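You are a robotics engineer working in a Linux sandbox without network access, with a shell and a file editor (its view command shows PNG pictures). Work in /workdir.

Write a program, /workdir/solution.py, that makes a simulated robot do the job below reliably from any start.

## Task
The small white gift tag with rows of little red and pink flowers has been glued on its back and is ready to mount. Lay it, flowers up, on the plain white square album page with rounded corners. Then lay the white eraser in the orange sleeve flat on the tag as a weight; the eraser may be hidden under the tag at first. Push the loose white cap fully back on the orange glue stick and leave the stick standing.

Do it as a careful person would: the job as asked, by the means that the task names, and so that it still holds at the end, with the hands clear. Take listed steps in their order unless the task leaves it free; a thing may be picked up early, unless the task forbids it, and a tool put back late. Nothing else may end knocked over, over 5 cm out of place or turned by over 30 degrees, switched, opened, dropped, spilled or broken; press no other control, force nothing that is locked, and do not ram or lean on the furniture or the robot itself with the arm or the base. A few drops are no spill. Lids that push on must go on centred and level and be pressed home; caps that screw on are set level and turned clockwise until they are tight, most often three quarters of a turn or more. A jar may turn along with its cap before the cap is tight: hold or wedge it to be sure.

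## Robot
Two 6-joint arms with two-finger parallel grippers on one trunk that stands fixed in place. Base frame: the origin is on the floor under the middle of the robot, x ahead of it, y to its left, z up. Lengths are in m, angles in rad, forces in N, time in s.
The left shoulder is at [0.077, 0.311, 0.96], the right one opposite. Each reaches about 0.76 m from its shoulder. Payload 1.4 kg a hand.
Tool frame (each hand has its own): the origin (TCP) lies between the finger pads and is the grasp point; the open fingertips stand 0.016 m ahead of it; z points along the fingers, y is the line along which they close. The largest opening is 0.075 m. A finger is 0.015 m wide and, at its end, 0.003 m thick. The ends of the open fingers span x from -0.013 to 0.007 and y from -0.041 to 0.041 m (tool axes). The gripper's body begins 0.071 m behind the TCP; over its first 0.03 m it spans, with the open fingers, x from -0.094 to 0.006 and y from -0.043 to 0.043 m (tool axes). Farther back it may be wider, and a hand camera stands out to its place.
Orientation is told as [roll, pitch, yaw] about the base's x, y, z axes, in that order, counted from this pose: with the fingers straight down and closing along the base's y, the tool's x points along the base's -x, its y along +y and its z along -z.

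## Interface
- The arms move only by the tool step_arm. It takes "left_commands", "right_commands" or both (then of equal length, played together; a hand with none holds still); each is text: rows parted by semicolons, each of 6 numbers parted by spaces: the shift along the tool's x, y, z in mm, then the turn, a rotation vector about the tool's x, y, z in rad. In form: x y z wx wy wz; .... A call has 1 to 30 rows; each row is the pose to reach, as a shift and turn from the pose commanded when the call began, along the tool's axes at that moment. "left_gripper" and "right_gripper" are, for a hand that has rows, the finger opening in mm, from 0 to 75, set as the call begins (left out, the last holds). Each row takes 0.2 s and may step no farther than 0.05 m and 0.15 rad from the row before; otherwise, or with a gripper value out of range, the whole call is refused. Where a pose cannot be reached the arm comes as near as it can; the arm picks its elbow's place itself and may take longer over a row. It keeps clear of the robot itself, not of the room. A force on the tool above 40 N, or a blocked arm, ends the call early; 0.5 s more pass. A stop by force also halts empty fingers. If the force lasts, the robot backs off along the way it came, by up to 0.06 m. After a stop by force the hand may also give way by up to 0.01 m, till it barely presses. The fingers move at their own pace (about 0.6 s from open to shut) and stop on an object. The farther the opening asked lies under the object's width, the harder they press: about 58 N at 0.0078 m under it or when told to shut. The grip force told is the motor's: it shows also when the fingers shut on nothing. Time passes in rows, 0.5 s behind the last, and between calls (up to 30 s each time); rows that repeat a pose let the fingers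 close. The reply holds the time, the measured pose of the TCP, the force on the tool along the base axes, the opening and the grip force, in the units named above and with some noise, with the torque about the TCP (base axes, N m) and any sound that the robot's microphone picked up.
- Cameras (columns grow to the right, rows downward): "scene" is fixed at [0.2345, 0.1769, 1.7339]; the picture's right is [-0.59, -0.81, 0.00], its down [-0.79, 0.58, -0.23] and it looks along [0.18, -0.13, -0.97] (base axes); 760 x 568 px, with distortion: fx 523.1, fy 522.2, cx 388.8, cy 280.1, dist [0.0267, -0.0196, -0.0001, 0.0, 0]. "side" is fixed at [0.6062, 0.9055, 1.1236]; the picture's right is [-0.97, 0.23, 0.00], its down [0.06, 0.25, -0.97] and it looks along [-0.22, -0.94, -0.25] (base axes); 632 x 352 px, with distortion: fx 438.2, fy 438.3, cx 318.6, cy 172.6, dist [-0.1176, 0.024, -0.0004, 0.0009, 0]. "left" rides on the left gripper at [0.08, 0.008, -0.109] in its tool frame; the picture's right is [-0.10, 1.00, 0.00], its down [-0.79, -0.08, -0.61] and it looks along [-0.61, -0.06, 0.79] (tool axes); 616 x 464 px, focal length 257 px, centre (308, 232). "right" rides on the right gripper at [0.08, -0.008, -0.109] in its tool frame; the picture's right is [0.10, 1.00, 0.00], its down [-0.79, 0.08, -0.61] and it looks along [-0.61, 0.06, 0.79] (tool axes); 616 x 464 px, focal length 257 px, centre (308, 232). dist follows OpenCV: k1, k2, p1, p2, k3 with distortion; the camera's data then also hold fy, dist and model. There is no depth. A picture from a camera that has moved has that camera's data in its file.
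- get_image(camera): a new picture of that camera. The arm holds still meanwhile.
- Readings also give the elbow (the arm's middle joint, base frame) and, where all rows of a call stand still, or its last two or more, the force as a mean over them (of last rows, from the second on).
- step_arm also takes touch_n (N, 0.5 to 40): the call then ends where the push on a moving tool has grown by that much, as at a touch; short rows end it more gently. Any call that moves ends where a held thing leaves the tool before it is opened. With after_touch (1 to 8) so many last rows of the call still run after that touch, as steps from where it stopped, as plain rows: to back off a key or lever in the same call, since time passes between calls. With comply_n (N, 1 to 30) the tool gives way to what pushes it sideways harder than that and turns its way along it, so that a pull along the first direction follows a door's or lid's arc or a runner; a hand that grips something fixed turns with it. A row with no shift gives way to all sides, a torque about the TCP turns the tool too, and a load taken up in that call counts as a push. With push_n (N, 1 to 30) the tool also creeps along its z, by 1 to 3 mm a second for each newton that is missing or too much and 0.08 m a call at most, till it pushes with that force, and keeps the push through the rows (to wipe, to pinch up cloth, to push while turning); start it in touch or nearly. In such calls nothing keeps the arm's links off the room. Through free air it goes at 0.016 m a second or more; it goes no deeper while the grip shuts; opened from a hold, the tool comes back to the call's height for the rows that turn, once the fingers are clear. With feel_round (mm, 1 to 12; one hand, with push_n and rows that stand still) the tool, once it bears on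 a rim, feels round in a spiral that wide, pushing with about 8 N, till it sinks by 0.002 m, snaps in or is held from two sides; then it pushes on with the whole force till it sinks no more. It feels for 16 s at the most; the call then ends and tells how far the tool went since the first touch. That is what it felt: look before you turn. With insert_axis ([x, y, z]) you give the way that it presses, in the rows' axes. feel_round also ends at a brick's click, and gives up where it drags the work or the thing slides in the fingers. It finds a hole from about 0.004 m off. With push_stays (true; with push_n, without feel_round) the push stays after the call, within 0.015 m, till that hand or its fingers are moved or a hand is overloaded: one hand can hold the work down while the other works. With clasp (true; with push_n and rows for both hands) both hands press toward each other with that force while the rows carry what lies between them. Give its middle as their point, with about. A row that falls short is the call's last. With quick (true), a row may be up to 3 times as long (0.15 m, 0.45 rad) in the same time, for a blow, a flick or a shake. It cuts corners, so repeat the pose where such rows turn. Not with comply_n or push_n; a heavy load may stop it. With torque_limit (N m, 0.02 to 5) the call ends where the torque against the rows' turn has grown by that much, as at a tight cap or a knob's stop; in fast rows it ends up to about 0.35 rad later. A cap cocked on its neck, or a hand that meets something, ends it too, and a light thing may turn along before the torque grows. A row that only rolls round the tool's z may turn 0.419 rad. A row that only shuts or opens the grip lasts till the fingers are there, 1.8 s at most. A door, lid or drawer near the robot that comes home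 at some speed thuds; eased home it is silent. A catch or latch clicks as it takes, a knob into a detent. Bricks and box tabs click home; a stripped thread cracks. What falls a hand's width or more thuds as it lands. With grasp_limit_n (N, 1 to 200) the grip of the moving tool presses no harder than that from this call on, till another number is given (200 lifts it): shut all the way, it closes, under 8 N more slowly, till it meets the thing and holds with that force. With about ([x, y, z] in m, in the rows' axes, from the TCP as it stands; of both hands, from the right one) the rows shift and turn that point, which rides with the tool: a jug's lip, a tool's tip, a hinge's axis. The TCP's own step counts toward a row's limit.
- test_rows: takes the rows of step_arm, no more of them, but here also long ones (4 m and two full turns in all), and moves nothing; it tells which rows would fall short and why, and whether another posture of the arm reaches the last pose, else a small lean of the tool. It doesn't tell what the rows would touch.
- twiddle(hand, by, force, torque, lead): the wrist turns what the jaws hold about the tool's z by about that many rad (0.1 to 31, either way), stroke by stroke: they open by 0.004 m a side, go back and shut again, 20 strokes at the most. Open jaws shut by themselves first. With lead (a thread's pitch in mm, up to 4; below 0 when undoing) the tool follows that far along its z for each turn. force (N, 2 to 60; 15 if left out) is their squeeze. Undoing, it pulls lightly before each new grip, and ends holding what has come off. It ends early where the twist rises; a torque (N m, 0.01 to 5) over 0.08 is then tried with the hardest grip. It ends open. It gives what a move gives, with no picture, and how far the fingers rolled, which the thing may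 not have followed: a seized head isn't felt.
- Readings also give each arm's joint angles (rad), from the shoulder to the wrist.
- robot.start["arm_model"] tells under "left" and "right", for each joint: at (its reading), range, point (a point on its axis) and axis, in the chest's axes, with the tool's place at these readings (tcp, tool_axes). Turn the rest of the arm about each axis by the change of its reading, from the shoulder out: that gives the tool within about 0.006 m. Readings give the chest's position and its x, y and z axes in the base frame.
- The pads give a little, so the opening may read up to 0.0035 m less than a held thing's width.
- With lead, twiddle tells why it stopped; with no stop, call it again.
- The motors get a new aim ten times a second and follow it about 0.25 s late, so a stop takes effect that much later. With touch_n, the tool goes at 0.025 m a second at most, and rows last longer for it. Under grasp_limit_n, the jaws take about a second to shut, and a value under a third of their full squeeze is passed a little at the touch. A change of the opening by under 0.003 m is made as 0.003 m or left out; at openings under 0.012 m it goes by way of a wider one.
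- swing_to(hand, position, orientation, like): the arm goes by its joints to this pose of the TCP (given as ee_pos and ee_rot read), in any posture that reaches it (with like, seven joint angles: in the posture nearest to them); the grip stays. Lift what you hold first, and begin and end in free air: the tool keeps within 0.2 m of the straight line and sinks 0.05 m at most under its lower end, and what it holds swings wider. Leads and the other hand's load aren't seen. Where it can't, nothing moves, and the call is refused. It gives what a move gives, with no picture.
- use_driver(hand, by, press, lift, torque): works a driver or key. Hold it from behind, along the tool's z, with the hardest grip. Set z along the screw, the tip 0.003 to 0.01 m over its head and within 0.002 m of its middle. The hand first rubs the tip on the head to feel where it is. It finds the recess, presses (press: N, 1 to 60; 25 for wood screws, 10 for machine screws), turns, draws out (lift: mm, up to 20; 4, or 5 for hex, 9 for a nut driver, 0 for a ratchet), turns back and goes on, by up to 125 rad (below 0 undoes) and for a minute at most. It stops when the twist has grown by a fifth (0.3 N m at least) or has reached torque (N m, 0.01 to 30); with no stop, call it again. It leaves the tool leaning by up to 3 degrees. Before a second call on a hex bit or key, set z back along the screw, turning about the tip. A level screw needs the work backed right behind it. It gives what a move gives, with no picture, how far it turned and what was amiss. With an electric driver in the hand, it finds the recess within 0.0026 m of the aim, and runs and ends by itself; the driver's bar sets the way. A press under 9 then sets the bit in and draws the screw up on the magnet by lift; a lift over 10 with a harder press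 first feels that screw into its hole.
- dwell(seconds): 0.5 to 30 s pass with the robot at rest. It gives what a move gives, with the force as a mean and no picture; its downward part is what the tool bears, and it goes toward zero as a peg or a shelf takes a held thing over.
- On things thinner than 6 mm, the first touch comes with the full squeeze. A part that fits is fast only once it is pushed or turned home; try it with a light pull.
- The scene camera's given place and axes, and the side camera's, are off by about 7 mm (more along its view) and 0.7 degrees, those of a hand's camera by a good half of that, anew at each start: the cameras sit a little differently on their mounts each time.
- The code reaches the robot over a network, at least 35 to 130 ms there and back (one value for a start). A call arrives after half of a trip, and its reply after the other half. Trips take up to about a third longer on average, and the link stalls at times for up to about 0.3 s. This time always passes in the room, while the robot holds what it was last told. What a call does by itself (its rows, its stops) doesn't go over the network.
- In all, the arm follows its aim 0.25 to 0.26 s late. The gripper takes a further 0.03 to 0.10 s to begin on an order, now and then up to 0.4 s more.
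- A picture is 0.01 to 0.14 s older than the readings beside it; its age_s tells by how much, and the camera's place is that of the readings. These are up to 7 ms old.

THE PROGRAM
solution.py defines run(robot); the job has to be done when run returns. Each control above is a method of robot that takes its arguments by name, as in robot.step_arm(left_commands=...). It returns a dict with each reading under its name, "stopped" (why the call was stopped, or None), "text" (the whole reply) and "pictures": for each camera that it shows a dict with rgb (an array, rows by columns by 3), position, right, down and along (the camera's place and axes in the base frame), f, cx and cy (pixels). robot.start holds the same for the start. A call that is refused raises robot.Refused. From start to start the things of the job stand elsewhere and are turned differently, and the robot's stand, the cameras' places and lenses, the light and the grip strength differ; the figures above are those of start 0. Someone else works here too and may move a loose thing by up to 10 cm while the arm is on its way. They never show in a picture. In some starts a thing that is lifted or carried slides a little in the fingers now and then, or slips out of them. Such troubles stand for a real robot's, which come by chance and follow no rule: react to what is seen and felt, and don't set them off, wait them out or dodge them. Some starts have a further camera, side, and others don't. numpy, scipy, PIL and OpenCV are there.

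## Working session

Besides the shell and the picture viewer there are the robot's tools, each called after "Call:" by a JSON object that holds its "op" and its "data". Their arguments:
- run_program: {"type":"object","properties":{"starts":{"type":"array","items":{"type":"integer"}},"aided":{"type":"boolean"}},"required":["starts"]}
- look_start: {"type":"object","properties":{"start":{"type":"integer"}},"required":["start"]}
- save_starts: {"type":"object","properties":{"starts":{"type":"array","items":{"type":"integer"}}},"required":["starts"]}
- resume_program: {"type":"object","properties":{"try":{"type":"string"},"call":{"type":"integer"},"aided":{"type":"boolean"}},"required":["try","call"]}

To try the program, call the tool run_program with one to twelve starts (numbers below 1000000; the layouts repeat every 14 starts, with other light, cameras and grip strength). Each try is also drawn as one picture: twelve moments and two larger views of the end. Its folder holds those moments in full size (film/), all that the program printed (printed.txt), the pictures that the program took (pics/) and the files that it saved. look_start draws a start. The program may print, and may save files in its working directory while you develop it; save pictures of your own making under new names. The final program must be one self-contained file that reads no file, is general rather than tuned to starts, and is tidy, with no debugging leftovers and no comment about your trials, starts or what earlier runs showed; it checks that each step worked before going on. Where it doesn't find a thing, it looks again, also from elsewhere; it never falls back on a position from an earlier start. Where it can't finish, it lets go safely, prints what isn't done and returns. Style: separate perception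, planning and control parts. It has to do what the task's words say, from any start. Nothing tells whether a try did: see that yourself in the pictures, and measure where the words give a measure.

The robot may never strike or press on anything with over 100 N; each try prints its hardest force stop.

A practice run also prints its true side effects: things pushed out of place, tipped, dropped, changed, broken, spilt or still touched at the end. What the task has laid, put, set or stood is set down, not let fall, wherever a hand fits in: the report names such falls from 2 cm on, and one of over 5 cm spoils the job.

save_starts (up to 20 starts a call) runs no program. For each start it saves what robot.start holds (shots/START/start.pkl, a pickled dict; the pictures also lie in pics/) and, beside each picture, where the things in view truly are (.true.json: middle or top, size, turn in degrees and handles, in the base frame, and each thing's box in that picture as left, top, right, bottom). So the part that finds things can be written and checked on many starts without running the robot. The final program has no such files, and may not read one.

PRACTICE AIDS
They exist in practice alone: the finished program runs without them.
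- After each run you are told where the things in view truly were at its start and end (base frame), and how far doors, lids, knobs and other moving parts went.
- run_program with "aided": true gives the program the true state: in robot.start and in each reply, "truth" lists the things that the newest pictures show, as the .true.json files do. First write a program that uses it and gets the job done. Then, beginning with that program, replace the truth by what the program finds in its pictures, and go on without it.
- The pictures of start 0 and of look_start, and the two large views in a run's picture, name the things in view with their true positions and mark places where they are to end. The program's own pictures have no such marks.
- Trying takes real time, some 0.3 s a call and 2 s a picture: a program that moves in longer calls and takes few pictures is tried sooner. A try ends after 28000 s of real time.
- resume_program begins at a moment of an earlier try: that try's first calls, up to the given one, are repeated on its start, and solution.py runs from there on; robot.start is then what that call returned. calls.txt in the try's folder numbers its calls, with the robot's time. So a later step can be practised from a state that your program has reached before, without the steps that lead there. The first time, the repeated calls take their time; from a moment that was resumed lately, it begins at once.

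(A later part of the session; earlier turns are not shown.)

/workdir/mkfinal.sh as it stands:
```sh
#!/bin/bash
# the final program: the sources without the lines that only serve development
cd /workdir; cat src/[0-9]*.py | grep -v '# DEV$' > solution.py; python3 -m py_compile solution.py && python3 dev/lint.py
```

```bash
cd /workdir; cat src/50_planning.py src/60_control.py; cat dev/hooks.py dev/x3.py dev/load.py dev/rs.sh dev/show.py
```

```text
# ======================================================================================
# Planning: hand poses, and the choice between them
# ======================================================================================

SAFE_HEIGHT = TABLE + 0.14    # the tool passes over everything in the work area
FULL_OPENING = 75 * MM
TAG_OPENING = 14 * MM
CAP_OPENING = 42 * MM
TAG_AHEAD = 42 * MM           # how far the held tag stands out of the fingertips
HOOK_TILT = 22                # degrees that the cap leans while it is hooked over the neck
TIP = (0, 0, FINGERTIP)       # the point between the fingertips, in the tool's axes
CAMERA = MM * np.array([80, 0, -109])


class Attitude:
    """How a hand is turned: where its fingers head, how steeply they dip, and its roll."""

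    def __init__(self, yaw, dip, roll=0.0):
        self.yaw, self.dip, self.ahead = yaw, dip, heading(yaw)
        along = np.cos(dip) * self.ahead - np.sin(dip) * UP
        self.rotation = turn(along * roll) @ axes_from(along, heading(yaw + np.pi / 2))

    def at(self, thing, ahead, up, point=(0, 0, 0)):
        """The tool pose with its point this many mm ahead of the thing and above the table."""
        target = np.r_[thing[:2, 3], TABLE] + MM * (ahead * self.ahead + up * UP)
        return make_pose(target - self.rotation @ point, self.rotation)


class Pinch(Attitude):
    """One finger above the other, to hold a card by its faces."""

    def __init__(self, yaw, dip):
        super().__init__(yaw, dip, np.pi / 2)

    def tip_at(self, thing, ahead, up, opening=TAG_OPENING):
        """The same as `at` for the inner edge of the lower fingertip."""
        return self.at(thing, ahead, up, (0, -opening / 2, FINGERTIP))

    def laying(self, page, lift=0.0):
        """The held tag's far edge is this many mm over its place on the page."""
        return shifted(self.lowering(page, self.dip, 0), lift * MM * UP)

    def lowering(self, page, slope, opening):
        """The tag slopes by this angle from the fingertip to its far edge, which is in place."""
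        ahead, up = 25 - TAG_AHEAD / MM * np.cos(slope), 1 + TAG_AHEAD / MM * np.sin(slope)
        return self.tip_at(page, ahead, up, opening)


def filled(corners):
    """The corners of a convex part and points between them."""
    shares = np.linspace(0, 1, 6)[:, None]
    return np.vstack([one + shares * (other - one) for one, other in combinations(corners, 2)])


# The gripper's body, the wrist and the camera's bracket, as boxes in the tool's axes.
HAND_BODY = MM * np.vstack([filled(np.array(list(product(*spans)), float)) for spans in (
    ((7, -94), (-50, 50), (-68, -120)), ((0, -90), (-40, 40), (-120, -220)),
    ((0, 92), (-18, 18), (-100, -122)))])


def gap(points, obstacles):
    """The points' least distance from standing things, each given by its foot and its height."""
    gaps = [np.maximum(np.hypot(*(points - foot)[:, :2].T) - 14 * MM, points[:, 2] - TABLE - height)
            for foot, height in obstacles]
    return np.min(gaps, initial=1.0)


def clearance(poses, opening, obstacles):
    """How far the hand keeps from the obstacles and from the table."""
    fingers = np.vstack([filled(hull) for hull in Fingers(opening).hulls[:4]])
    body = np.vstack([apply(pose, HAND_BODY) for pose in poses])
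    points = np.vstack([body] + [apply(pose, fingers) for pose in poses])
    return min(gap(points, obstacles), 3 * (body[:, 2].min() - TABLE))


class Planner:
    """Chooses for one arm the attitudes that it reaches with room to spare, clear of obstacles."""

    def __init__(self, kinematics, obstacles):
        self.kinematics, self.obstacles = kinematics, obstacles

    def outward(self, pose):
        """The bearing from the shoulder to the pose."""
        return bearing(pose[:3, 3] - self.kinematics.base)

    def facing(self, yaw, pose):
        """Of the two ways along a line, the one that leads away from the shoulder."""
        return self.outward(pose) + wrapped(yaw - self.outward(pose), np.pi)

    def margin(self, pose):
        return self.kinematics.posture(pose)[1]

    def comfort(self, poses, opening, passed=()):
        """1 where all is well with room to spare, below 0 where the poses can't be taken."""
        room = clearance([*poses, *passed], opening, self.obstacles)
        return min(1, min(map(self.margin, poses)) / 0.15, room / 0.02)

    @staticmethod
    def best(options, comfort, what):
        """Of the options, each (drawback, choice), the one with the most comfort less drawback."""
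        top_score, top_choice = -np.inf, None
        for drawback, choice in sorted(options, key=lambda option: option[0]):
            if 1 - drawback <= top_score:
                break
            ease = comfort(choice)
            if ease > 0 and ease - drawback > top_score:
                top_score, top_choice = ease - drawback, choice
        if top_choice is None:
            raise Trouble(f"the arm finds no way to {what}")
        say("  plan", what, "score %.2f" % top_score, [(round(a.yaw / DEG), round(a.dip / DEG)) for a in np.atleast_1d(top_choice)])  # DEV
        return top_choice

    def looking(self, place):
        """A pose at the safe height from which the hand's camera sees the place and round it."""
        up = (SAFE_HEIGHT - TABLE) / MM
        poses = [Attitude(self.outward(place), dip * DEG).at(place, -back, up)
                 for dip, back in ((66, 40), (58, 65), (50, 100), (42, 150), (36, 200))]
        return next((pose for pose in poses if self.margin(pose) > 0.05), poses[-1])

    def tag_pick(self, tag):
        """The lower finger goes under a long edge of the tag."""
        def comfort(pinch):
            poses = [pinch.tip_at(tag, -36, 4), pinch.tip_at(tag, -15, 45)]
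            return self.comfort(poses, TAG_OPENING)

        options = [((dip - 31) / 30 + abs(skew) / 60,
                    Pinch(yaw_of(tag) + (side + skew) * DEG, dip * DEG))
                   for side, dip, skew in product((0, 180), (31, 35, 40, 45), (0, -15, 15))]
        return self.best(options, comfort, "take the tag")

    def tag_lay(self, page, start):
        """The tag is to lie as square with the page as the arm allows."""
        def comfort(pinch):
            poses = [pinch.laying(page, 30), pinch.laying(page), pinch.tip_at(page, -45, 10)]
            return self.comfort(poses, TAG_OPENING, between(start, poses[0], 4))

        options = []
        for side, skew in product((0, 90, 180, 270), (0, -10, 10, -20, 20, -32, 32, 45)):
            yaw = yaw_of(page) + (side + skew) * DEG
            aside = abs(wrapped(yaw - self.outward(page)))
            options += [(abs(skew) / 70 + (dip - 31) / 60 + aside / 5, Pinch(yaw, dip * DEG))
                        for dip in (31, 40, 50) if aside < 72 * DEG]
        return self.best(options, comfort, "lay the tag")

    def eraser_lays(self, tag, dip):
        """The options to lay the eraser, which is best laid along the tag."""
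        return [(abs(skew) / 90, Attitude(self.facing(yaw_of(tag), tag) + skew * DEG, dip))
                for skew in (0, -12, 12, -24, 24, -45, 45)]

    def eraser_comfort(self, attitude, place):
        return self.comfort([attitude.at(place, 0, up) for up in (17, 55)], FULL_OPENING)

    def eraser_pick(self, eraser, tag):
        """It is taken by its ends, with a dip at which it can be laid on the tag, too."""
        def comfort(pair):
            return min(self.eraser_comfort(pair[0], eraser), self.eraser_comfort(pair[1], tag))

        yaw = self.facing(yaw_of(eraser) + np.pi / 2, eraser)
        options = [(abs(dip - 62) / 80 + drawback, (Attitude(yaw, dip * DEG), laying))
                   for dip in (82, 72, 62, 55, 48, 42, 37)
                   for drawback, laying in self.eraser_lays(tag, dip * DEG)]
        return self.best(options, comfort, "move the eraser")[0]

    def eraser_lay(self, tag, dip):
        return self.best(self.eraser_lays(tag, dip),
                         lambda laying: self.eraser_comfort(laying, tag), "lay the eraser")

    def capping_comfort(self, stick, dip):
        return self.margin(Attitude(self.outward(stick), dip).at(stick, 0, 136)) / 0.12

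    def cap_pick(self, cap, stick):
        """It is taken in the camera's sight, with a dip at which it can be held over the stick."""
        def comfort(taking):
            poses = [taking.at(cap, 0, up) for up in (28, 70)]
            sight = np.vstack([np.linspace(apply(pose, CAMERA), cap[:3, 3] + height * UP, 16)
                               for pose in poses for height in (0, CAP_HEIGHT)])
            return min(gap(sight, self.obstacles) / 0.012 - 0.5, self.comfort(poses, CAP_OPENING),
                       self.capping_comfort(stick, taking.dip))

        options = [(max((66 - dip) / 60, (dip - 66) / 30) + abs(skew) / 150,
                    Attitude(self.outward(cap) + skew * DEG, dip * DEG))
                   for dip in (82, 74, 66, 62, 58, 54, 50, 45, 40) for skew in range(-108, 109, 12)]
        return self.best(options, comfort, "move the cap")


# ======================================================================================
# Control
# ======================================================================================

JOINT_STIFFNESS = np.array([80.0, 80.0, 80.0, 10.0, 10.0, 10.0])    # N m per rad
MOST_ROWS, LONGEST_SHIFT, LONGEST_TURN = 30, 0.045, 0.14            # of a call, and of its rows


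class Arm:
    """One arm with its gripper and camera. It leads each joint by that joint's friction."""

    def __init__(self, robot, side):
        self.robot, self.side = robot, side
        self.motors = Kinematics(robot.start, side)    # the arm as its readings tell it
        self.calibration = Calibration(self.motors)
        self.reading = self.joints = self.opening = None
        self.parked, self.sounds = False, ""
        self.load = None      # the pose of what the fingers hold, in the tool frame
        self.source = None    # the tool's pose where it took that
        self.read(robot.start)
        self.aim = self.reading
        picture = robot.start["pictures"][side]
        self.mount = fit_mount(picture, inverse(self.reading) @ camera_pose(picture), self.opening)

    def read(self, reply):
        def reading(name):
            return np.array(reply[f"{self.side}_{name}"], float)

        rotation = Rotation.from_euler("xyz", reading("ee_rot")).as_matrix() @ FINGERS_DOWN
        self.reading = make_pose(reading("ee_pos"), rotation)
        joints = reading("joint angles")[self.motors.moving]
        self.joints = self.motors.solve(self.reading, joints)[0]
        self.opening = float(reading("width"))
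        self.sounds += str(reply.get("heard", ""))

    def order(self, control, aim, **arguments):
        """Calls one of the robot's controls, which is to leave the hand with this aim."""
        try:
            reply = control(**arguments)
        except self.robot.Refused as refusal:
            raise Trouble(f"the {self.side} arm refused a move ({refusal})") from refusal
        self.read(reply)
        self.aim, self.parked = aim, False
        record(self, reply)  # DEV
        if reply["stopped"]:
            self.aim = self.reading
            if "held thing left" in reply["stopped"]:
                self.load = None
            raise Trouble(f"the {self.side} arm did not get through ({reply['stopped']})")

    @property
    def kinematics(self):
        """The arm as it really is, as far as the camera has shown."""
        return self.calibration.kinematics

    @property
    def pose(self):
        return self.kinematics.forward(self.joints)

    def look(self):
        """A view from the hand's camera with the fingers left out."""
        picture = self.robot.get_image(camera=self.side)["pictures"][self.side]
        view = View(picture, self.pose @ self.mount, *self.calibration.doubts(self.joints))
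        keep(view, picture, self)  # DEV
        for hull in Fingers(self.opening).hulls:
            view.hide(apply(self.pose, hull), 2)
        return view

    def friction(self):
        """How far each joint trails its aim; the shoulder's share grows with its load."""
        wrist = self.kinematics.chain(self.joints)[1][3]
        reach = level_distance(wrist, self.kinematics.base)
        return np.array([2.5, 4 + 27 * reach, 6.0, 4.0, 4.5, 4.5]) * 1e-3

    def play(self, aims, opening=None, **options):
        """Commands these poses, one to a row."""
        path = []
        for last, aim in zip([self.aim, *aims], aims):
            path += between(last, aim, steps_needed(last, aim, LONGEST_SHIFT, LONGEST_TURN))
        if opening is not None:
            options[f"{self.side}_gripper"] = opening / MM
        for first in range(0, len(path), MOST_ROWS):
            poses = path[first:first + MOST_ROWS]
            rows = [step_between(np.eye(4), inverse(self.aim) @ pose) for pose in poses]
            options[f"{self.side}_commands"] = "; ".join(
                "%.3f %.3f %.3f %.6f %.6f %.6f" % (*row[:3] / MM, *row[3:]) for row in rows)
            self.order(self.robot.step_arm, poses[-1], **options)

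    def follow(self, poses, hold=0, **options):
        """Leads the tool through these poses, and holds the last for so many rows."""
        friction, joints, aims = self.friction(), self.joints, []
        lead = np.zeros(6)
        for pose in poses:
            following = self.kinematics.solve(pose, joints)[0]
            lead = np.clip(lead + (following - joints) / 0.002 * friction, -friction, friction)
            joints = following
            aims.append(self.motors.forward(joints + lead))
        self.play(aims + aims[-1:] * hold, **options)

    def move(self, *goals, pace=0.012, **options):
        """Goes straight from goal to goal, by pace metres a row."""
        path = [self.pose]
        for goal in goals:
            path += between(path[-1], goal, steps_needed(path[-1], goal, pace, 0.08))
        self.follow(path[1:], **options)

    def lift(self, height, **options):
        self.move(shifted(self.pose, height * UP), **options)

    def settle(self, goal, tolerance, point=(0, 0, 0), tries=6):
        """Corrects until the tool's point lies within the tolerance (level, upward) of the goal.

        Where the hand rests on something, the goal is raised a little.
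        """
        for _ in range(tries):
            before = apply(self.pose, point)
            miss = apply(goal, point) - before
            if np.hypot(*miss[:2]) <= tolerance[0] and abs(miss[2]) <= tolerance[1]:
                return
            self.move(goal, pace=0.005)
            progress = np.linalg.norm(apply(self.pose, point) - before)
            if np.linalg.norm(miss) > 3 * MM and progress < 0.5 * MM:
                goal = shifted(goal, 1.5 * MM * UP)
                self.move(shifted(goal, 2 * MM * UP), pace=0.005)
                res("  rests")  # DEV
        if np.linalg.norm(apply(goal, point) - apply(self.pose, point)) > 6 * MM:
            raise Trouble(f"the {self.side} hand does not get to its place")

    def press(self, poses, point, force):
        """Takes these poses while it pushes straight down through the tool's point, by leading the
        soft joints beyond them."""
        joints, goals = self.joints, []
        lead = self.friction() * [0, 0.8, 0.4, 0, 0, 0]
        for pose in poses:
            joints = self.kinematics.solve(pose, joints)[0]
            torques = self.kinematics.jacobian(joints, point)[1][:3].T @ (-force * UP)
            goals.append(joints + torques / JOINT_STIFFNESS + lead)
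        start = self.motors.solve(self.aim, self.joints)[0]
        ramp = [start + (goals[0] - start) * share for share in (0.25, 0.5, 0.75)]
        self.play([self.motors.forward(aim) for aim in ramp + goals + goals[-1:]])

    def grip(self, opening, rows=2, **options):
        self.play([self.aim] * rows, opening, **options)

    def swing(self, pose):
        """Goes through free air by the joints and comes to rest."""
        joints = self.kinematics.posture(pose)[0]
        goal = self.motors.forward(joints)
        like = np.zeros(len(self.motors.moving))
        like[self.motors.moving] = joints
        angles = Rotation.from_matrix(goal[:3, :3] @ FINGERS_DOWN).as_euler("xyz")
        self.order(self.robot.swing_to, goal, hand=self.side, position=goal[:3, 3].tolist(),
                   orientation=angles.tolist(), like=like.tolist())
        self.play([goal])

    def aloft(self, pose):
        """The pose raised to the safe height, and drawn back where the arm's reach asks for it."""
        raised = shifted(pose, max(0, SAFE_HEIGHT - pose[2, 3]) * UP)
        inward = unit((self.kinematics.base - pose[:3, 3]) * [1, 1, 0])
        options = [shifted(raised, back * inward) for back in (0, 0.02, 0.04, 0.07)]
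        return next((near for near in options if self.kinematics.posture(near)[1] > 0), raised)

    def climb(self):
        if self.pose[2, 3] < SAFE_HEIGHT - 0.02:
            self.move(self.aloft(self.pose))

    def travel(self, pose):
        """Goes to a pose by way of the safe height."""
        self.climb()
        self.swing(self.aloft(pose))
        if pose[2, 3] < SAFE_HEIGHT - 0.01:
            self.move(pose, hold=1)

    def park(self):
        """Takes the hand out of the other arm's and the scene camera's way."""
        if not self.parked:
            self.climb()
            self.swing(make_pose([0.27, 0.47 if self.side == "left" else -0.47, 1.0], FINGERS_DOWN))
            self.parked = True


import pickle as _pickle
np.set_printoptions(precision=2, suppress=True, linewidth=170)
_PICS, _MOVES = [], []
def say(*a):
    with open("dev.txt", "a") as f: print(*a, file=f)
def record(arm, reply):
    arm.force = np.array(reply[arm.side + "_force"])
    if hasattr(arm, "aim"):
        _MOVES.append((arm.side, reply["t"], arm.aim, arm.pose, arm.joints, arm.force, arm.opening))
        arm.raw = reply; arm.torque = np.array(reply[arm.side + "_wrist_torque"]); arm.lead = arm.motors.solve(arm.aim, arm.joints)[0] - arm.joints
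        say("   ", arm.side[0], "t %.1f" % reply["t"], "p", (arm.pose[:3, 3] / MM).round(1), "lag", (step_between(arm.reading, arm.aim)[:3] / MM).round(1),
            "lead", (arm.lead * 1e3).round(0), "F", arm.force, "w %.1f" % (arm.opening / MM), "g", reply[arm.side + "_grip_force"], reply["stopped"] or "", reply.get("heard", ""))
        extra = [l for l in reply["text"].splitlines() if not l.startswith(("left", "right", "chest", "t:"))]
        if extra: say("    TEXT", extra)
def keep(view, picture, arm=None):
    k = len(_PICS); _PICS.append(1)
    say("    PIC", k, arm.side if arm else "scene")
    with open("pics.pkl", "ab") as f:
        _pickle.dump(dict(truth={n: t for n, t in _LAST.items() if n in ('floral tag', 'album page', 'eraser', 'glue stick', 'glue stick cap')}, picture=picture, pose=view.pose, side=arm and arm.side, tool=arm and arm.pose, joints=arm and arm.joints, opening=arm and arm.opening, mount=arm and arm.mount, load=arm and arm.load, doubts=(view.lean_doubt, view.rise_doubt)), f)
def truth(r): return {t["name"]: t for t in r["truth"]}
def peek(robot, cam, names=None):
    r = robot.get_image(camera=cam); keep(View(r["pictures"][cam]), r["pictures"][cam])
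    for n, t in truth(r).items():
        if names and n in names: say("    TRUE", n, t["centre"], t.get("size"), t.get("yaw"), t.get("tilt"), t.get("foot_top_z"))
    return truth(r)
def hand_axes(yaw, dip, roll):
    z = np.cos(dip) * heading(yaw) - np.sin(dip) * UP
    return turn(z * roll) @ axes_from(z, heading(yaw + np.pi / 2))
def res(*a):
    say('RES',*a)
    with open('res.txt','a') as f: print(*a,file=f)
_TRUTH = {}
def note_truth(reply):
    global _LAST
    _LAST = {t["name"]: t for t in reply.get("truth", [])}; _TRUTH.update(_LAST)
def true_offset(robot, a, b):
    if a not in _TRUTH or b not in _TRUTH: return ""
    return "true", (np.array(_TRUTH[a]["centre"]) - _TRUTH[b]["centre"]) / MM, _TRUTH[a]["yaw"], _TRUTH[b]["yaw"]
def true_all(robot):
    return " ".join("%s%s%s/%s" % (n.split()[-1], (np.array(_TRUTH[n]["centre"]) / MM).round().astype(int).tolist(), round(_TRUTH[n]["yaw"]), _TRUTH[n].get("tilt")) for n in ("floral tag", "album page", "eraser", "glue stick", "glue stick cap") if n in _TRUTH).replace(", ", ",")
def true_cap(robot):
    if "truth" not in robot.start: return ""
    t=_LAST; c=t.get('glue stick cap'); st=t.get('glue stick'); return c and (c['centre'][2],c['tilt']),st and st['tilt']

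class spy:
    def __init__(self, robot): self._r = robot
    def __getattr__(self, n): return getattr(self._r, n)
    def get_image(self, **k):
        reply = self._r.get_image(**k); note_truth(reply); return reply
# fault injection, chosen by layout
PAGES=[(501,-4),(464,-14),(594,105),(531,76),(586,-77),(452,8),(531,-38),(446,28),(571,95),(499,16),(482,-49),(523,34),(674,-7),(559,62)]
def layout(robot):
    p=np.array(truth(robot.start)['album page']['centre'][:2])/MM
    return int(np.argmin([np.linalg.norm(p-q) for q in PAGES]))
def once(cls,name,before=None,after=None,nth=1):
    orig=getattr(cls,name); n=[0]
    def f(self,*a,**k):
        n[0]+=1; hit=n[0]==nth
        if hit and before: before(self,*a)
        r=orig(self,*a,**k)
        if hit and after: r=after(self,r) if after(self,r,probe=True) else r
        return r
    setattr(cls,name,f)
def drop(arm,wide=75*MM):
    res('INJECT drop at',(arm.pose[:3,3]/MM).round()); arm.grip(wide,4); arm.grip(0,5); arm.look(); res('   now',true_all(arm.robot))
def drop_eraser(share,up=25,off=(0,0)):
    def f(s):
        a=s.arm; laying=s.scene.planner(a).eraser_lay(s.tag(),s.dip)
        goal=flat_pose(s.tag()[:3,3]+up*MM*UP+np.r_[off,0]*MM,bearing(laying.rotation@a.load[:3,0]))@inverse(a.load)
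        a.move(nudged(a.pose,step_between(a.pose,goal)*share),hold=1)
        res('INJECT drop at',(a.pose[:3,3]/MM).round()); a.grip(75*MM,4); a.lift(.01); a.grip(0,5); a.look(); res('   now',true_all(a.robot))
    once(EraserStep,'lay',f)
def shift(kind,d):
    def f(s,*a):
        res('INJECT shift',kind.name); s.scene.places[kind]=shifted(s.scene.places[kind],np.r_[d,0]*MM)
    return f
def seek_off(kind,d):
    orig=Scene.seek; n=[0]
    def f(self,arm,k):
        r=orig(self,arm,k)
        if k is kind and not n[0]:
            n[0]=1; res('INJECT shift',kind.name); r=self.places[k]=shifted(r,np.r_[d,0]*MM)
        return r
    Scene.seek=f
def survey_off(kind,d,nth):
    orig=Scene.survey; n=[0]
    def f(self,*k):
        r=orig(self,*k); n[0]+=1
        if n[0]==nth: res('INJECT shift',kind.name); self.places[kind]=shifted(self.places[kind],np.r_[d,0]*MM)
        return r
    Scene.survey=f
def on_side(s):
    a=s.arm; e=s.scene.seek(a,ERASER_KIND); yaw=s.scene.planner(a).facing(yaw_of(e)+np.pi/2,e)
    t=Attitude(yaw,100*DEG); a.move(t.at(e,0,50),hold=1); e=s.scene.track(a,ERASER_KIND); a.settle(t.at(e,0,4,TIP),(1.5*MM,1.2*MM),TIP)
    s.grasp(e,ERASER_LENGTH,15); a.lift(.02); mid=apply(a.load,6*MM*UP)
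    a.move(Attitude(yaw,30*DEG).at(e,0,30,mid)); a.settle(Attitude(yaw,30*DEG).at(e,0,14,mid),(2*MM,1*MM),mid); s.release(); a.look(); res('INJECT on side',true_all(a.robot))
def mid_drop(cls,name,kind,wide,up=0):
    def f(s,*a):
        arm=s.arm; arm.lift(up+.001); goal=s.scene.places[kind][:3,3]
        arm.move(shifted(arm.pose,(goal-arm.pose[:3,3])*[.4,.4,0]),hold=1); drop(arm,wide)
    once(cls,name,f)
_run=run
def run(robot):
    k=layout(robot)
    if k==0: drop_eraser(.5)
    if k==1: drop_eraser(1,off=(10,45))
    if k==2: drop_eraser(1,off=(5,5))
    if k==3: drop_eraser(1,off=(25,10))
    if k==5: survey_off(PAGE_KIND,(60,60),2); once(CapStep,'hook',shift(STICK_KIND,(-50,60)))
    if k==6: seek_off(TAG_KIND,(-40,50)); seek_off(CAP_KIND,(20,-70)); once(EraserStep,'lay',shift(PAGE_KIND,(50,60)))
    if k==7: once(EraserStep,'take',on_side)
    if k==8: mid_drop(TagStep,'lay',PAGE_KIND,30*MM)
    if k==11: mid_drop(CapStep,'hook',STICK_KIND,42*MM,.08)
    _run(robot)
import glob,pickle,json,os,sys
_src=''.join(open(f).read() for f in sorted(glob.glob('/workdir/src/[0-9]*.py')))
exec(compile(_src,'all','exec'))
np.set_printoptions(precision=2,suppress=True,linewidth=170)
def start(s): return pickle.load(open(f'/workdir/shots/{s}/start.pkl','rb'))
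def true_things(s):
    th={}
    for f in glob.glob(f'/workdir/shots/{s}/pics/*.true.json'):
        for t in json.load(open(f))['things']: th[t['name']]=t
    return th
def draw(view,items,scale=3,pad=25,box=None):
    im=cv2.resize(view.rgb.astype('uint8')[...,::-1],None,fx=scale,fy=scale,interpolation=cv2.INTER_CUBIC); allp=[]
    for k,(shape,pose) in enumerate(items):
        o=shape.outline(apply(inverse(pose),view.pose[:3,3])); _,px,n=o.seen(view,pose); allp.append(px)
        for p,ok in zip(px,view.shows(px)): cv2.circle(im,tuple(np.round((p+.5)*scale-.5).astype(int).clip(-9999,9999).tolist()),1,[(0,255,0),(255,255,0),(255,0,255),(0,255,255)][k%4] if ok else (0,0,255),-1)
    if box is None:
        a=np.vstack(allp); box=np.r_[a.min(0)-pad,a.max(0)+pad]
    b=(np.array(box).clip(0,None)*scale).astype(int)
    return im[b[1]:b[3],b[0]:b[2]]
sys.path.insert(0,'/workdir')
from mont import mont
def record(*a): pass
def keep(*a): pass
def say(*a): pass
def res(*a): pass
def pics(run):
    out=[]
    with open(f'/workdir/runs/{run}/pics.pkl','rb') as f:
        while True:
            try: out.append(pickle.load(f))
            except EOFError: return out
def view_of(p):
    v=View(p['picture'],p['pose'])
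    if p['side']:
        for hull in Fingers(p['opening']).hulls: v.hide(apply(p['tool'],hull),2)
    return v
def nominal_mount(side):
    sign = 1 if side == "left" else -1
    along, right = [-0.6092, -0.0597 * sign, 0.7908], [-0.0975 * sign, 0.9952, 0]
    return make_pose([0.08, 0.008 * sign, -0.109], axes_from(along, np.cross(along, right)))
#!/bin/bash
# results of a run
cd /workdir; for d in $(ls -d runs/$1_start* | sort -t t -k3 -n); do echo "== $d"; grep -vE "${2:-^  }" $d/res.txt | sed 's/array//g' | cut -c1-230; grep -h Traceback -A12 $d/printed.txt | tail -4; done
from load import *
run=sys.argv[1]; P=pics(run); ks=[int(a) for a in sys.argv[3:]] or [k for k,p in enumerate(P) if p['side']]
sc=float(sys.argv[2]); ims=[]
for k in ks:
    im=P[k]['picture']['rgb'][...,::-1].copy()
    if P[k]['side']: im=im[70:400,110:510].copy()
    cv2.putText(im,str(k),(5,20),0,.7,(0,255,0),2); ims.append(im)
mont(ims,'v/a.png',max(1,min(len(ims),int(1300/(400*sc)))),sc)
```

```bash
cd /workdir; ./mkfinal.sh; cp solution.py final_a.py; wc -l solution.py; grep -n "DEV\|say(\|res(\|keep(\|truth" solution.py
```

```text
1708 lines; longer than 100: []
used once: []
undefined: []
unused in outline {'eye'}
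unused in outline {'eye'}
unused in back_off {'start_over'}
1708 solution.py
```

Call:
{"op": "run_program", "data": {"starts": [100,101,102,103,104,105,106,107,108,109,110,111]}}

```text
start 100: the program ran to its end; ended at 121 s after 105 calls; force stops 0; side effects: none; picture: runs/042_start100/film.png
truly, at the start (base frame, m): floral tag middle [0.499, 0.26, 0.772], turned -90.0 degrees; album page middle [0.594, 0.105, 0.76], turned 44.0 degrees; eraser middle [0.5, 0.26, 0.766], turned -90.0 degrees; glue stick middle [0.596, -0.162, 0.803], turned -56.0 degrees; glue stick cap middle [0.44, -0.15, 0.777], turned -90.0 degrees; glue core middle [0.596, -0.162, 0.823], slid to -0.0 (shut 0.0, open 0.012); glue stick knob middle [0.596, -0.162, 0.764], turned to -0.0 degrees (shut 0.0, open 720.0)
truly, at the end (base frame, m): floral tag middle [0.596, 0.105, 0.761], turned -135.0 degrees; album page middle [0.595, 0.104, 0.76], turned 44.0 degrees; eraser middle [0.596, 0.102, 0.767], turned -135.0 degrees; glue stick middle [0.596, -0.162, 0.803], turned -55.0 degrees
truly, parts that move: glue core slides from 0 (shut) to 12 (open) mm: -0 at the start, -0 to -0 on the way, -0 at the end; glue stick knob turns from 0 (shut) to 720 (open) degrees: -0 at the start, -0 to -0 on the way, -0 at the end; clip jaw turns from 0 (shut) to 32 (open) degrees: 2 at the start, 2 to 2 on the way, 2 at the end; tag end turns from 0 (shut) to 80 (open) degrees: 0 at the start, 0 to 0 on the way, 0 at the end; tin lid turns from 0 (shut) to 115 (open) degrees: -0 at the start, -0 to -0 on the way, -0 at the end; booklet cover turns from 0 (shut) to 178 (open) degrees: -0 at the start, -0 to -0 on the way, -0 at the end; tag end turns from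 0 (shut) to 80 (open) degrees: -0 at the start, -0 to -0 on the way, -0 at the end; tag end turns from 0 (shut) to 80 (open) degrees: 0 at the start, 0 to 0 on the way, 0 at the end

start 101: the program ran to its end; ended at 113 s after 103 calls; force stops 0; side effects: none; picture: runs/042_start101/film.png
truly, at the start (base frame, m): floral tag middle [0.499, 0.26, 0.772], turned -90.0 degrees; album page middle [0.531, 0.076, 0.76], turned 136.0 degrees; eraser middle [0.5, 0.26, 0.766], turned -90.0 degrees; glue stick middle [0.544, -0.124, 0.803], turned -104.0 degrees; glue stick cap middle [0.44, -0.15, 0.777], turned -90.0 degrees; glue core middle [0.544, -0.124, 0.823], slid to -0.0 (shut 0.0, open 0.012); glue stick knob middle [0.544, -0.124, 0.764], turned to -0.0 degrees (shut 0.0, open 720.0)
truly, at the end (base frame, m): floral tag middle [0.531, 0.072, 0.761], turned -135.0 degrees; album page middle [0.532, 0.074, 0.76], turned 135.0 degrees; eraser middle [0.527, 0.07, 0.767], turned -134.0 degrees; glue stick middle [0.542, -0.125, 0.803], turned -104.0 degrees
truly, parts that move: glue core slides from 0 (shut) to 12 (open) mm: -0 at the start, -0 to -0 on the way, -0 at the end; glue stick knob turns from 0 (shut) to 720 (open) degrees: -0 at the start, -0 to -0 on the way, -0 at the end; clip jaw turns from 0 (shut) to 32 (open) degrees: 2 at the start, 2 to 2 on the way, 2 at the end; tag end turns from 0 (shut) to 80 (open) degrees: 0 at the start, 0 to 0 on the way, 0 at the end; tin lid turns from 0 (shut) to 115 (open) degrees: -0 at the start, -0 to -0 on the way, -0 at the end; booklet cover turns from 0 (shut) to 178 (open) degrees: -0 at the start, -0 to -0 on the way, -0 at the end; tag end turns from 0 (shut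) to 80 (open) degrees: -0 at the start, -0 to -0 on the way, -0 at the end; tag end turns from 0 (shut) to 80 (open) degrees: 0 at the start, 0 to 0 on the way, 0 at the end

start 102: the program ran to its end; ended at 131 s after 112 calls; force stops 0; side effects: none; picture: runs/042_start102/film.png
truly, at the start (base frame, m): floral tag middle [0.499, 0.21, 0.772], turned -90.0 degrees; album page middle [0.586, -0.077, 0.76], turned -80.0 degrees; eraser middle [0.5, 0.21, 0.766], turned -90.0 degrees; glue stick middle [0.453, -0.326, 0.803], turned -100.0 degrees; glue core middle [0.453, -0.326, 0.823], slid to -0.0 (shut 0.0, open 0.012); glue stick cap middle [0.44, -0.2, 0.777], turned -90.0 degrees; glue stick knob middle [0.453, -0.326, 0.764], turned to -0.0 degrees (shut 0.0, open 720.0); plain gift tag middle [0.683, 0.415, 0.76], turned 121.0 degrees
truly, at the end (base frame, m): floral tag middle [0.59, -0.077, 0.761], turned -92.0 degrees; album page middle [0.586, -0.077, 0.76], turned -80.0 degrees; eraser middle [0.586, -0.078, 0.767], turned -114.0 degrees; glue stick middle [0.452, -0.326, 0.803], turned -99.0 degrees; glue stick cap middle [0.452, -0.326, 0.841], turned -110.0 degrees; glue stick knob middle [0.452, -0.326, 0.764], turned to 0.0 degrees (shut 0.0, open 720.0)
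truly, parts that move: glue core slides from 0 (shut) to 12 (open) mm: -0 at the start, -0 to -0 on the way, 0 at the end; glue stick knob turns from 0 (shut) to 720 (open) degrees: -0 at the start, -0 to -0 on the way, 0 at the end; clip jaw turns from 0 (shut) to 32 (open) degrees: 2 at the start, 2 to 2 on the way, 2 at the end; tag end turns from 0 (shut) to 80 (open) degrees: 0 at the start, 0 to 0 on the way, 0 at the end; tin lid turns from 0 (shut) to 115 (open) degrees: -0 at the start, -0 to -0 on the way, -0 at the end; booklet cover turns from 0 (shut) to 178 (open) degrees: -0 at the start, -0 to -0 on the way, -0 at the end; tag end turns from 0 (shut) to 80 (open) degrees: 0 at the start, 0 to 0 on the way, 0 at the end; tag end turns from 0 (shut) to 80 (open) degrees: -0 at the start, -0 to -0 on the way, -0 at the end

start 103: the program ran to its end; ended at 117 s after 108 calls; force stops 0; side effects: none; picture: runs/042_start103/film.png
truly, at the start (base frame, m): floral tag middle [0.499, 0.21, 0.772], turned -90.0 degrees; album page middle [0.452, 0.008, 0.76], turned 45.0 degrees; eraser middle [0.5, 0.21, 0.766], turned -90.0 degrees; glue stick middle [0.591, -0.196, 0.803], turned 0.0 degrees; glue stick cap middle [0.44, -0.2, 0.777], turned -90.0 degrees; glue core middle [0.591, -0.196, 0.823], slid to -0.0 (shut 0.0, open 0.012); glue stick knob middle [0.591, -0.196, 0.764], turned to -0.0 degrees (shut 0.0, open 720.0)
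truly, at the end (base frame, m): floral tag middle [0.454, 0.005, 0.761], turned -137.0 degrees; album page middle [0.452, 0.008, 0.76], turned 45.0 degrees; eraser middle [0.452, 0.003, 0.767], turned -136.0 degrees; glue stick middle [0.591, -0.196, 0.803], turned 0.0 degrees; glue stick cap middle [0.591, -0.196, 0.841], turned -96.0 degrees
truly, parts that move: glue core slides from 0 (shut) to 12 (open) mm: -0 at the start, -0 to -0 on the way, 0 at the end; glue stick knob turns from 0 (shut) to 720 (open) degrees: -0 at the start, -0 to -0 on the way, 0 at the end; clip jaw turns from 0 (shut) to 32 (open) degrees: 2 at the start, 2 to 2 on the way, 2 at the end; tag end turns from 0 (shut) to 80 (open) degrees: 0 at the start, 0 to 0 on the way, 0 at the end; tin lid turns from 0 (shut) to 115 (open) degrees: -0 at the start, -0 to -0 on the way, -0 at the end; booklet cover turns from 0 (shut) to 178 (open) degrees: -0 at the start, -0 to -0 on the way, -0 at the end; tag end turns from 0 (shut) to 80 (open) degrees: -0 at the start, -0 to -0 on the way, -0 at the end; tag end turns from 0 (shut) to 80 (open) degrees: 0 at the start, 0 to 0 on the way, 0 at the end

start 104: the program ran to its end; ended at 120 s after 104 calls; force stops 0; side effects: none; picture: runs/042_start104/film.png
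truly, at the start (base frame, m): floral tag middle [0.499, 0.26, 0.772], turned -90.0 degrees; album page middle [0.531, -0.038, 0.76], turned 34.0 degrees; eraser middle [0.5, 0.26, 0.766], turned -90.0 degrees; glue stick middle [0.603, -0.134, 0.803], turned 88.0 degrees; glue stick cap middle [0.44, -0.15, 0.777], turned -90.0 degrees; glue core middle [0.603, -0.134, 0.823], slid to -0.0 (shut 0.0, open 0.012); glue stick knob middle [0.603, -0.134, 0.764], turned to -0.0 degrees (shut 0.0, open 720.0)
truly, at the end (base frame, m): floral tag middle [0.532, -0.041, 0.761], turned -148.0 degrees; album page middle [0.532, -0.039, 0.76], turned 34.0 degrees; eraser middle [0.529, -0.042, 0.767], turned -148.0 degrees; glue stick middle [0.601, -0.136, 0.803], turned 88.0 degrees
truly, parts that move: glue core slides from 0 (shut) to 12 (open) mm: -0 at the start, -0 to -0 on the way, -0 at the end; glue stick knob turns from 0 (shut) to 720 (open) degrees: -0 at the start, -0 to -0 on the way, -0 at the end; clip jaw turns from 0 (shut) to 32 (open) degrees: 2 at the start, 2 to 2 on the way, 2 at the end; tag end turns from 0 (shut) to 80 (open) degrees: 0 at the start, 0 to 0 on the way, 0 at the end; tin lid turns from 0 (shut) to 115 (open) degrees: -0 at the start, -0 to -0 on the way, -0 at the end; booklet cover turns from 0 (shut) to 178 (open) degrees: -0 at the start, -0 to -0 on the way, -0 at the end; tag end turns from 0 (shut) to 80 (open) degrees: -0 at the start, -0 to -0 on the way, -0 at the end; tag end turns from 0 (shut) to 80 (open) degrees: 0 at the start, 0 to 0 on the way, 0 at the end

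start 105: the program ran to its end; ended at 118 s after 107 calls; force stops 0; side effects: none; picture: runs/042_start105/film.png
truly, at the start (base frame, m): floral tag middle [0.499, 0.21, 0.772], turned -90.0 degrees; album page middle [0.446, 0.028, 0.76], turned 34.0 degrees; eraser middle [0.5, 0.21, 0.766], turned -90.0 degrees; glue stick middle [0.515, -0.344, 0.803], turned -141.0 degrees; glue stick cap middle [0.44, -0.2, 0.777], turned -90.0 degrees; glue core middle [0.515, -0.344, 0.823], slid to -0.0 (shut 0.0, open 0.012); glue stick knob middle [0.515, -0.344, 0.764], turned to -0.0 degrees (shut 0.0, open 720.0); plain gift tag middle [0.683, 0.415, 0.76], turned 121.0 degrees
truly, at the end (base frame, m): floral tag middle [0.447, 0.027, 0.761], turned -146.0 degrees; album page middle [0.446, 0.028, 0.76], turned 34.0 degrees; eraser middle [0.444, 0.025, 0.767], turned -146.0 degrees; glue stick middle [0.512, -0.345, 0.803], turned -140.0 degrees; glue stick cap middle [0.512, -0.345, 0.841], turned -110.0 degrees; glue core middle [0.512, -0.345, 0.823], slid to 0.0 (shut 0.0, open 0.012); glue stick knob middle [0.512, -0.345, 0.764], turned to 0.1 degrees (shut 0.0, open 720.0)
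truly, parts that move: glue core slides from 0 (shut) to 12 (open) mm: -0 at the start, -0 to -0 on the way, 0 at the end; glue stick knob turns from 0 (shut) to 720 (open) degrees: -0 at the start, -0 to 0.1 on the way, 0.1 at the end; tag end turns from 0 (shut) to 80 (open) degrees: 0 at the start, 0 to 0 on the way, 0 at the end; clip jaw turns from 0 (shut) to 32 (open) degrees: 2 at the start, 2 to 2 on the way, 2 at the end; tin lid turns from 0 (shut) to 115 (open) degrees: -0 at the start, -0 to -0 on the way, -0 at the end; booklet cover turns from 0 (shut) to 178 (open) degrees: -0 at the start, -0 to -0 on the way, -0 at the end; tag end turns from 0 (shut) to 80 (open) degrees: -0 at the start, -0 to -0 on the way, -0 at the end; tag end turns from 0 (shut) to 80 (open) degrees: -0 at the start, -0 to -0 on the way, -0 at the end

start 106: the program ran to its end; ended at 160 s after 152 calls; force stops 0; side effects: none; picture: runs/042_start106/film.png
truly, at the start (base frame, m): floral tag middle [0.549, 0.21, 0.772], turned -90.0 degrees; album page middle [0.571, 0.095, 0.76], turned 118.0 degrees; eraser middle [0.55, 0.21, 0.766], turned -90.0 degrees; glue stick middle [0.464, -0.254, 0.803], turned 128.0 degrees; glue core middle [0.464, -0.254, 0.823], slid to -0.0 (shut 0.0, open 0.012); glue stick knob middle [0.464, -0.254, 0.764], turned to -0.0 degrees (shut 0.0, open 720.0); glue stick cap middle [0.49, -0.2, 0.777], turned -90.0 degrees
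truly, at the end (base frame, m): floral tag middle [0.57, 0.099, 0.761], turned -62.0 degrees; album page middle [0.571, 0.095, 0.76], turned 118.0 degrees; eraser middle [0.571, 0.097, 0.767], turned -62.0 degrees; glue stick middle [0.463, -0.254, 0.803], turned 128.0 degrees; glue stick cap middle [0.463, -0.254, 0.841], turned -121.0 degrees; glue stick knob middle [0.463, -0.254, 0.764], turned to 0.0 degrees (shut 0.0, open 720.0)
truly, parts that move: glue core slides from 0 (shut) to 12 (open) mm: -0 at the start, -0 to -0 on the way, 0 at the end; glue stick knob turns from 0 (shut) to 720 (open) degrees: -0 at the start, -0 to -0 on the way, 0 at the end; clip jaw turns from 0 (shut) to 32 (open) degrees: 2 at the start, 2 to 2 on the way, 2 at the end; tag end turns from 0 (shut) to 80 (open) degrees: 0 at the start, 0 to 0 on the way, 0 at the end; tin lid turns from 0 (shut) to 115 (open) degrees: -0 at the start, -0 to -0 on the way, -0 at the end; booklet cover turns from 0 (shut) to 178 (open) degrees: -0 at the start, -0 to -0 on the way, -0 at the end; tag end turns from 0 (shut) to 80 (open) degrees: -0 at the start, -0 to -0 on the way, -0 at the end; tag end turns from 0 (shut) to 80 (open) degrees: -0 at the start, -0 to -0 on the way, -0 at the end

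start 107: the program ran to its end; ended at 118 s after 106 calls; force stops 0; side effects: none; picture: runs/042_start107/film.png
truly, at the start (base frame, m): floral tag middle [0.449, 0.26, 0.772], turned -90.0 degrees; album page middle [0.499, 0.016, 0.76], turned 67.0 degrees; eraser middle [0.45, 0.26, 0.766], turned -90.0 degrees; glue stick middle [0.445, -0.126, 0.803], turned -148.0 degrees; glue core middle [0.445, -0.126, 0.823], slid to -0.0 (shut 0.0, open 0.012); glue stick cap middle [0.39, -0.15, 0.777], turned -90.0 degrees; glue stick knob middle [0.445, -0.126, 0.764], turned to -0.0 degrees (shut 0.0, open 720.0); plain gift tag middle [0.633, 0.465, 0.76], turned 121.0 degrees; tag end middle [0.656, 0.479, 0.76], turned to 0.0 degrees (shut 0.0, open 80.0)
truly, at the end (base frame, m): floral tag middle [0.502, 0.014, 0.761], turned -116.0 degrees; album page middle [0.5, 0.016, 0.76], turned 67.0 degrees; eraser middle [0.502, 0.012, 0.767], turned -116.0 degrees; glue stick middle [0.444, -0.126, 0.803], turned -147.0 degrees; glue stick cap middle [0.444, -0.126, 0.841], turned -94.0 degrees; glue core middle [0.444, -0.126, 0.823], slid to -0.0 (shut 0.0, open 0.012); rubber stamp middle [0.65, -0.46, 0.792], turned -80.0 degrees
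truly, parts that move: glue core slides from 0 (shut) to 12 (open) mm: -0 at the start, -0 to -0 on the way, -0 at the end; glue stick knob turns from 0 (shut) to 720 (open) degrees: -0 at the start, -0 to -0 on the way, 0 at the end; tag end turns from 0 (shut) to 80 (open) degrees: 0 at the start, 0 to 0 on the way, 0 at the end; clip jaw turns from 0 (shut) to 32 (open) degrees: 2 at the start, 2 to 2 on the way, 2 at the end; tin lid turns from 0 (shut) to 115 (open) degrees: -0 at the start, -0 to -0 on the way, -0 at the end; booklet cover turns from 0 (shut) to 178 (open) degrees: -0 at the start, -0 to -0 on the way, -0 at the end; tag end turns from 0 (shut) to 80 (open) degrees: 0 at the start, 0 to 0 on the way, 0 at the end; tag end turns from 0 (shut) to 80 (open) degrees: -0 at the start, -0 to -0 on the way, -0 at the end

start 108: the program ran to its end; ended at 116 s after 102 calls; force stops 0; side effects: none; picture: runs/042_start108/film.png
truly, at the start (base frame, m): floral tag middle [0.499, 0.21, 0.772], turned -90.0 degrees; album page middle [0.482, -0.049, 0.76], turned 90.0 degrees; eraser middle [0.5, 0.21, 0.766], turned -90.0 degrees; glue stick middle [0.491, -0.258, 0.803], turned -103.0 degrees; glue core middle [0.491, -0.258, 0.823], slid to -0.0 (shut 0.0, open 0.012); glue stick cap middle [0.44, -0.2, 0.777], turned -90.0 degrees; glue stick knob middle [0.491, -0.258, 0.764], turned to -0.0 degrees (shut 0.0, open 720.0)
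truly, at the end (base frame, m): floral tag middle [0.506, -0.049, 0.761], turned -89.0 degrees; album page middle [0.489, -0.047, 0.76], turned 91.0 degrees; eraser middle [0.502, -0.05, 0.766], turned -88.0 degrees; glue stick middle [0.489, -0.258, 0.803], turned -103.0 degrees; glue stick cap middle [0.489, -0.258, 0.841], turned -102.0 degrees; glue core middle [0.489, -0.258, 0.823], slid to -0.0 (shut 0.0, open 0.012); glue stick knob middle [0.489, -0.258, 0.764], turned to -0.0 degrees (shut 0.0, open 720.0)
truly, parts that move: glue core slides from 0 (shut) to 12 (open) mm: -0 at the start, -0 to -0 on the way, -0 at the end; glue stick knob turns from 0 (shut) to 720 (open) degrees: -0 at the start, -0 to -0 on the way, -0 at the end; tag end turns from 0 (shut) to 80 (open) degrees: 0 at the start, 0 to 0 on the way, 0 at the end; clip jaw turns from 0 (shut) to 32 (open) degrees: 2 at the start, 2 to 2 on the way, 2 at the end; tin lid turns from 0 (shut) to 115 (open) degrees: -0 at the start, -0 to -0 on the way, -0 at the end; tag end turns from 0 (shut) to 80 (open) degrees: 0 at the start, 0 to 0 on the way, 0 at the end; booklet cover turns from 0 (shut) to 178 (open) degrees: -0 at the start, -0 to -0 on the way, -0 at the end; tag end turns from 0 (shut) to 80 (open) degrees: -0 at the start, -0 to -0 on the way, -0 at the end

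start 109: the program ran to its end; ended at 128 s after 116 calls; force stops 0; side effects: none; picture: runs/042_start109/film.png
truly, at the start (base frame, m): floral tag middle [0.499, 0.21, 0.772], turned -90.0 degrees; album page middle [0.523, 0.034, 0.76], turned -85.0 degrees; eraser middle [0.5, 0.21, 0.766], turned -90.0 degrees; glue stick middle [0.622, -0.227, 0.803], turned 18.0 degrees; glue stick cap middle [0.44, -0.2, 0.777], turned -90.0 degrees; glue core middle [0.622, -0.227, 0.823], slid to -0.0 (shut 0.0, open 0.012); glue stick knob middle [0.622, -0.227, 0.764], turned to -0.0 degrees (shut 0.0, open 720.0)
truly, at the end (base frame, m): floral tag middle [0.528, 0.035, 0.761], turned -85.0 degrees; album page middle [0.524, 0.034, 0.76], turned -85.0 degrees; eraser middle [0.528, 0.031, 0.767], turned -85.0 degrees; glue stick middle [0.621, -0.227, 0.803], turned 17.0 degrees
truly, parts that move: glue core slides from 0 (shut) to 12 (open) mm: -0 at the start, -0 to -0 on the way, 0 at the end; glue stick knob turns from 0 (shut) to 720 (open) degrees: -0 at the start, -0 to -0 on the way, 0 at the end; clip jaw turns from 0 (shut) to 32 (open) degrees: 2 at the start, 2 to 2 on the way, 2 at the end; tag end turns from 0 (shut) to 80 (open) degrees: 0 at the start, 0 to 0 on the way, 0 at the end; tin lid turns from 0 (shut) to 115 (open) degrees: -0 at the start, -0 to -0 on the way, -0 at the end; booklet cover turns from 0 (shut) to 178 (open) degrees: -0 at the start, -0 to -0 on the way, -0 at the end; tag end turns from 0 (shut) to 80 (open) degrees: -0 at the start, -0 to -0 on the way, -0 at the end; tag end turns from 0 (shut) to 80 (open) degrees: 0 at the start, 0 to 0 on the way, 0 at the end

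start 110: the program ran to its end; ended at 129 s after 117 calls; force stops 0; side effects: none; picture: runs/042_start110/film.png
truly, at the start (base frame, m): floral tag middle [0.549, 0.21, 0.772], turned -90.0 degrees; album page middle [0.674, -0.007, 0.76], turned -150.0 degrees; eraser middle [0.55, 0.21, 0.766], turned -90.0 degrees; glue stick middle [0.543, -0.143, 0.803], turned -72.0 degrees; glue stick cap middle [0.49, -0.2, 0.777], turned -90.0 degrees; glue core middle [0.543, -0.143, 0.823], slid to -0.0 (shut 0.0, open 0.012); glue stick knob middle [0.543, -0.143, 0.764], turned to -0.0 degrees (shut 0.0, open 720.0)
truly, at the end (base frame, m): floral tag middle [0.677, -0.007, 0.761], turned -139.0 degrees; album page middle [0.675, -0.009, 0.76], turned -150.0 degrees; eraser middle [0.672, -0.007, 0.767], turned -127.0 degrees; glue stick middle [0.544, -0.143, 0.803], turned -72.0 degrees
truly, parts that move: glue core slides from 0 (shut) to 12 (open) mm: -0 at the start, -0 to -0 on the way, -0 at the end; glue stick knob turns from 0 (shut) to 720 (open) degrees: -0 at the start, -0 to -0 on the way, -0 at the end; clip jaw turns from 0 (shut) to 32 (open) degrees: 2 at the start, 2 to 2 on the way, 2 at the end; tag end turns from 0 (shut) to 80 (open) degrees: 0 at the start, 0 to 0 on the way, 0 at the end; tin lid turns from 0 (shut) to 115 (open) degrees: -0 at the start, -0 to -0 on the way, -0 at the end; booklet cover turns from 0 (shut) to 178 (open) degrees: -0 at the start, -0 to -0 on the way, -0 at the end; tag end turns from 0 (shut) to 80 (open) degrees: -0 at the start, -0 to -0 on the way, -0 at the end; tag end turns from 0 (shut) to 80 (open) degrees: 0 at the start, 0 to 0 on the way, 0 at the end

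start 111: the program ran to its end; ended at 114 s after 104 calls; force stops 0; side effects: none; picture: runs/042_start111/film.png
truly, at the start (base frame, m): floral tag middle [0.499, 0.21, 0.772], turned -90.0 degrees; album page middle [0.559, 0.062, 0.76], turned -159.0 degrees; eraser middle [0.5, 0.21, 0.766], turned -90.0 degrees; glue stick middle [0.61, -0.207, 0.803], turned -128.0 degrees; glue stick cap middle [0.44, -0.2, 0.777], turned -90.0 degrees; glue core middle [0.61, -0.207, 0.823], slid to -0.0 (shut 0.0, open 0.012); glue stick knob middle [0.61, -0.207, 0.764], turned to -0.0 degrees (shut 0.0, open 720.0)
truly, at the end (base frame, m): floral tag middle [0.563, 0.064, 0.761], turned -69.0 degrees; album page middle [0.559, 0.062, 0.76], turned -159.0 degrees; eraser middle [0.561, 0.058, 0.767], turned -67.0 degrees; glue stick middle [0.609, -0.208, 0.803], turned -128.0 degrees
truly, parts that move: glue core slides from 0 (shut) to 12 (open) mm: -0 at the start, -0 to -0 on the way, 0 at the end; glue stick knob turns from 0 (shut) to 720 (open) degrees: -0 at the start, -0 to 0.2 on the way, 0.2 at the end; tag end turns from 0 (shut) to 80 (open) degrees: 0 at the start, 0 to 0 on the way, 0 at the end; clip jaw turns from 0 (shut) to 32 (open) degrees: 2 at the start, 2 to 2 on the way, 2 at the end; tin lid turns from 0 (shut) to 115 (open) degrees: -0 at the start, -0 to -0 on the way, -0 at the end; booklet cover turns from 0 (shut) to 178 (open) degrees: -0 at the start, -0 to -0 on the way, -0 at the end; tag end turns from 0 (shut) to 80 (open) degrees: -0 at the start, -0 to -0 on the way, -0 at the end; tag end turns from 0 (shut) to 80 (open) degrees: 0 at the start, 0 to 0 on the way, 0 at the end
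```

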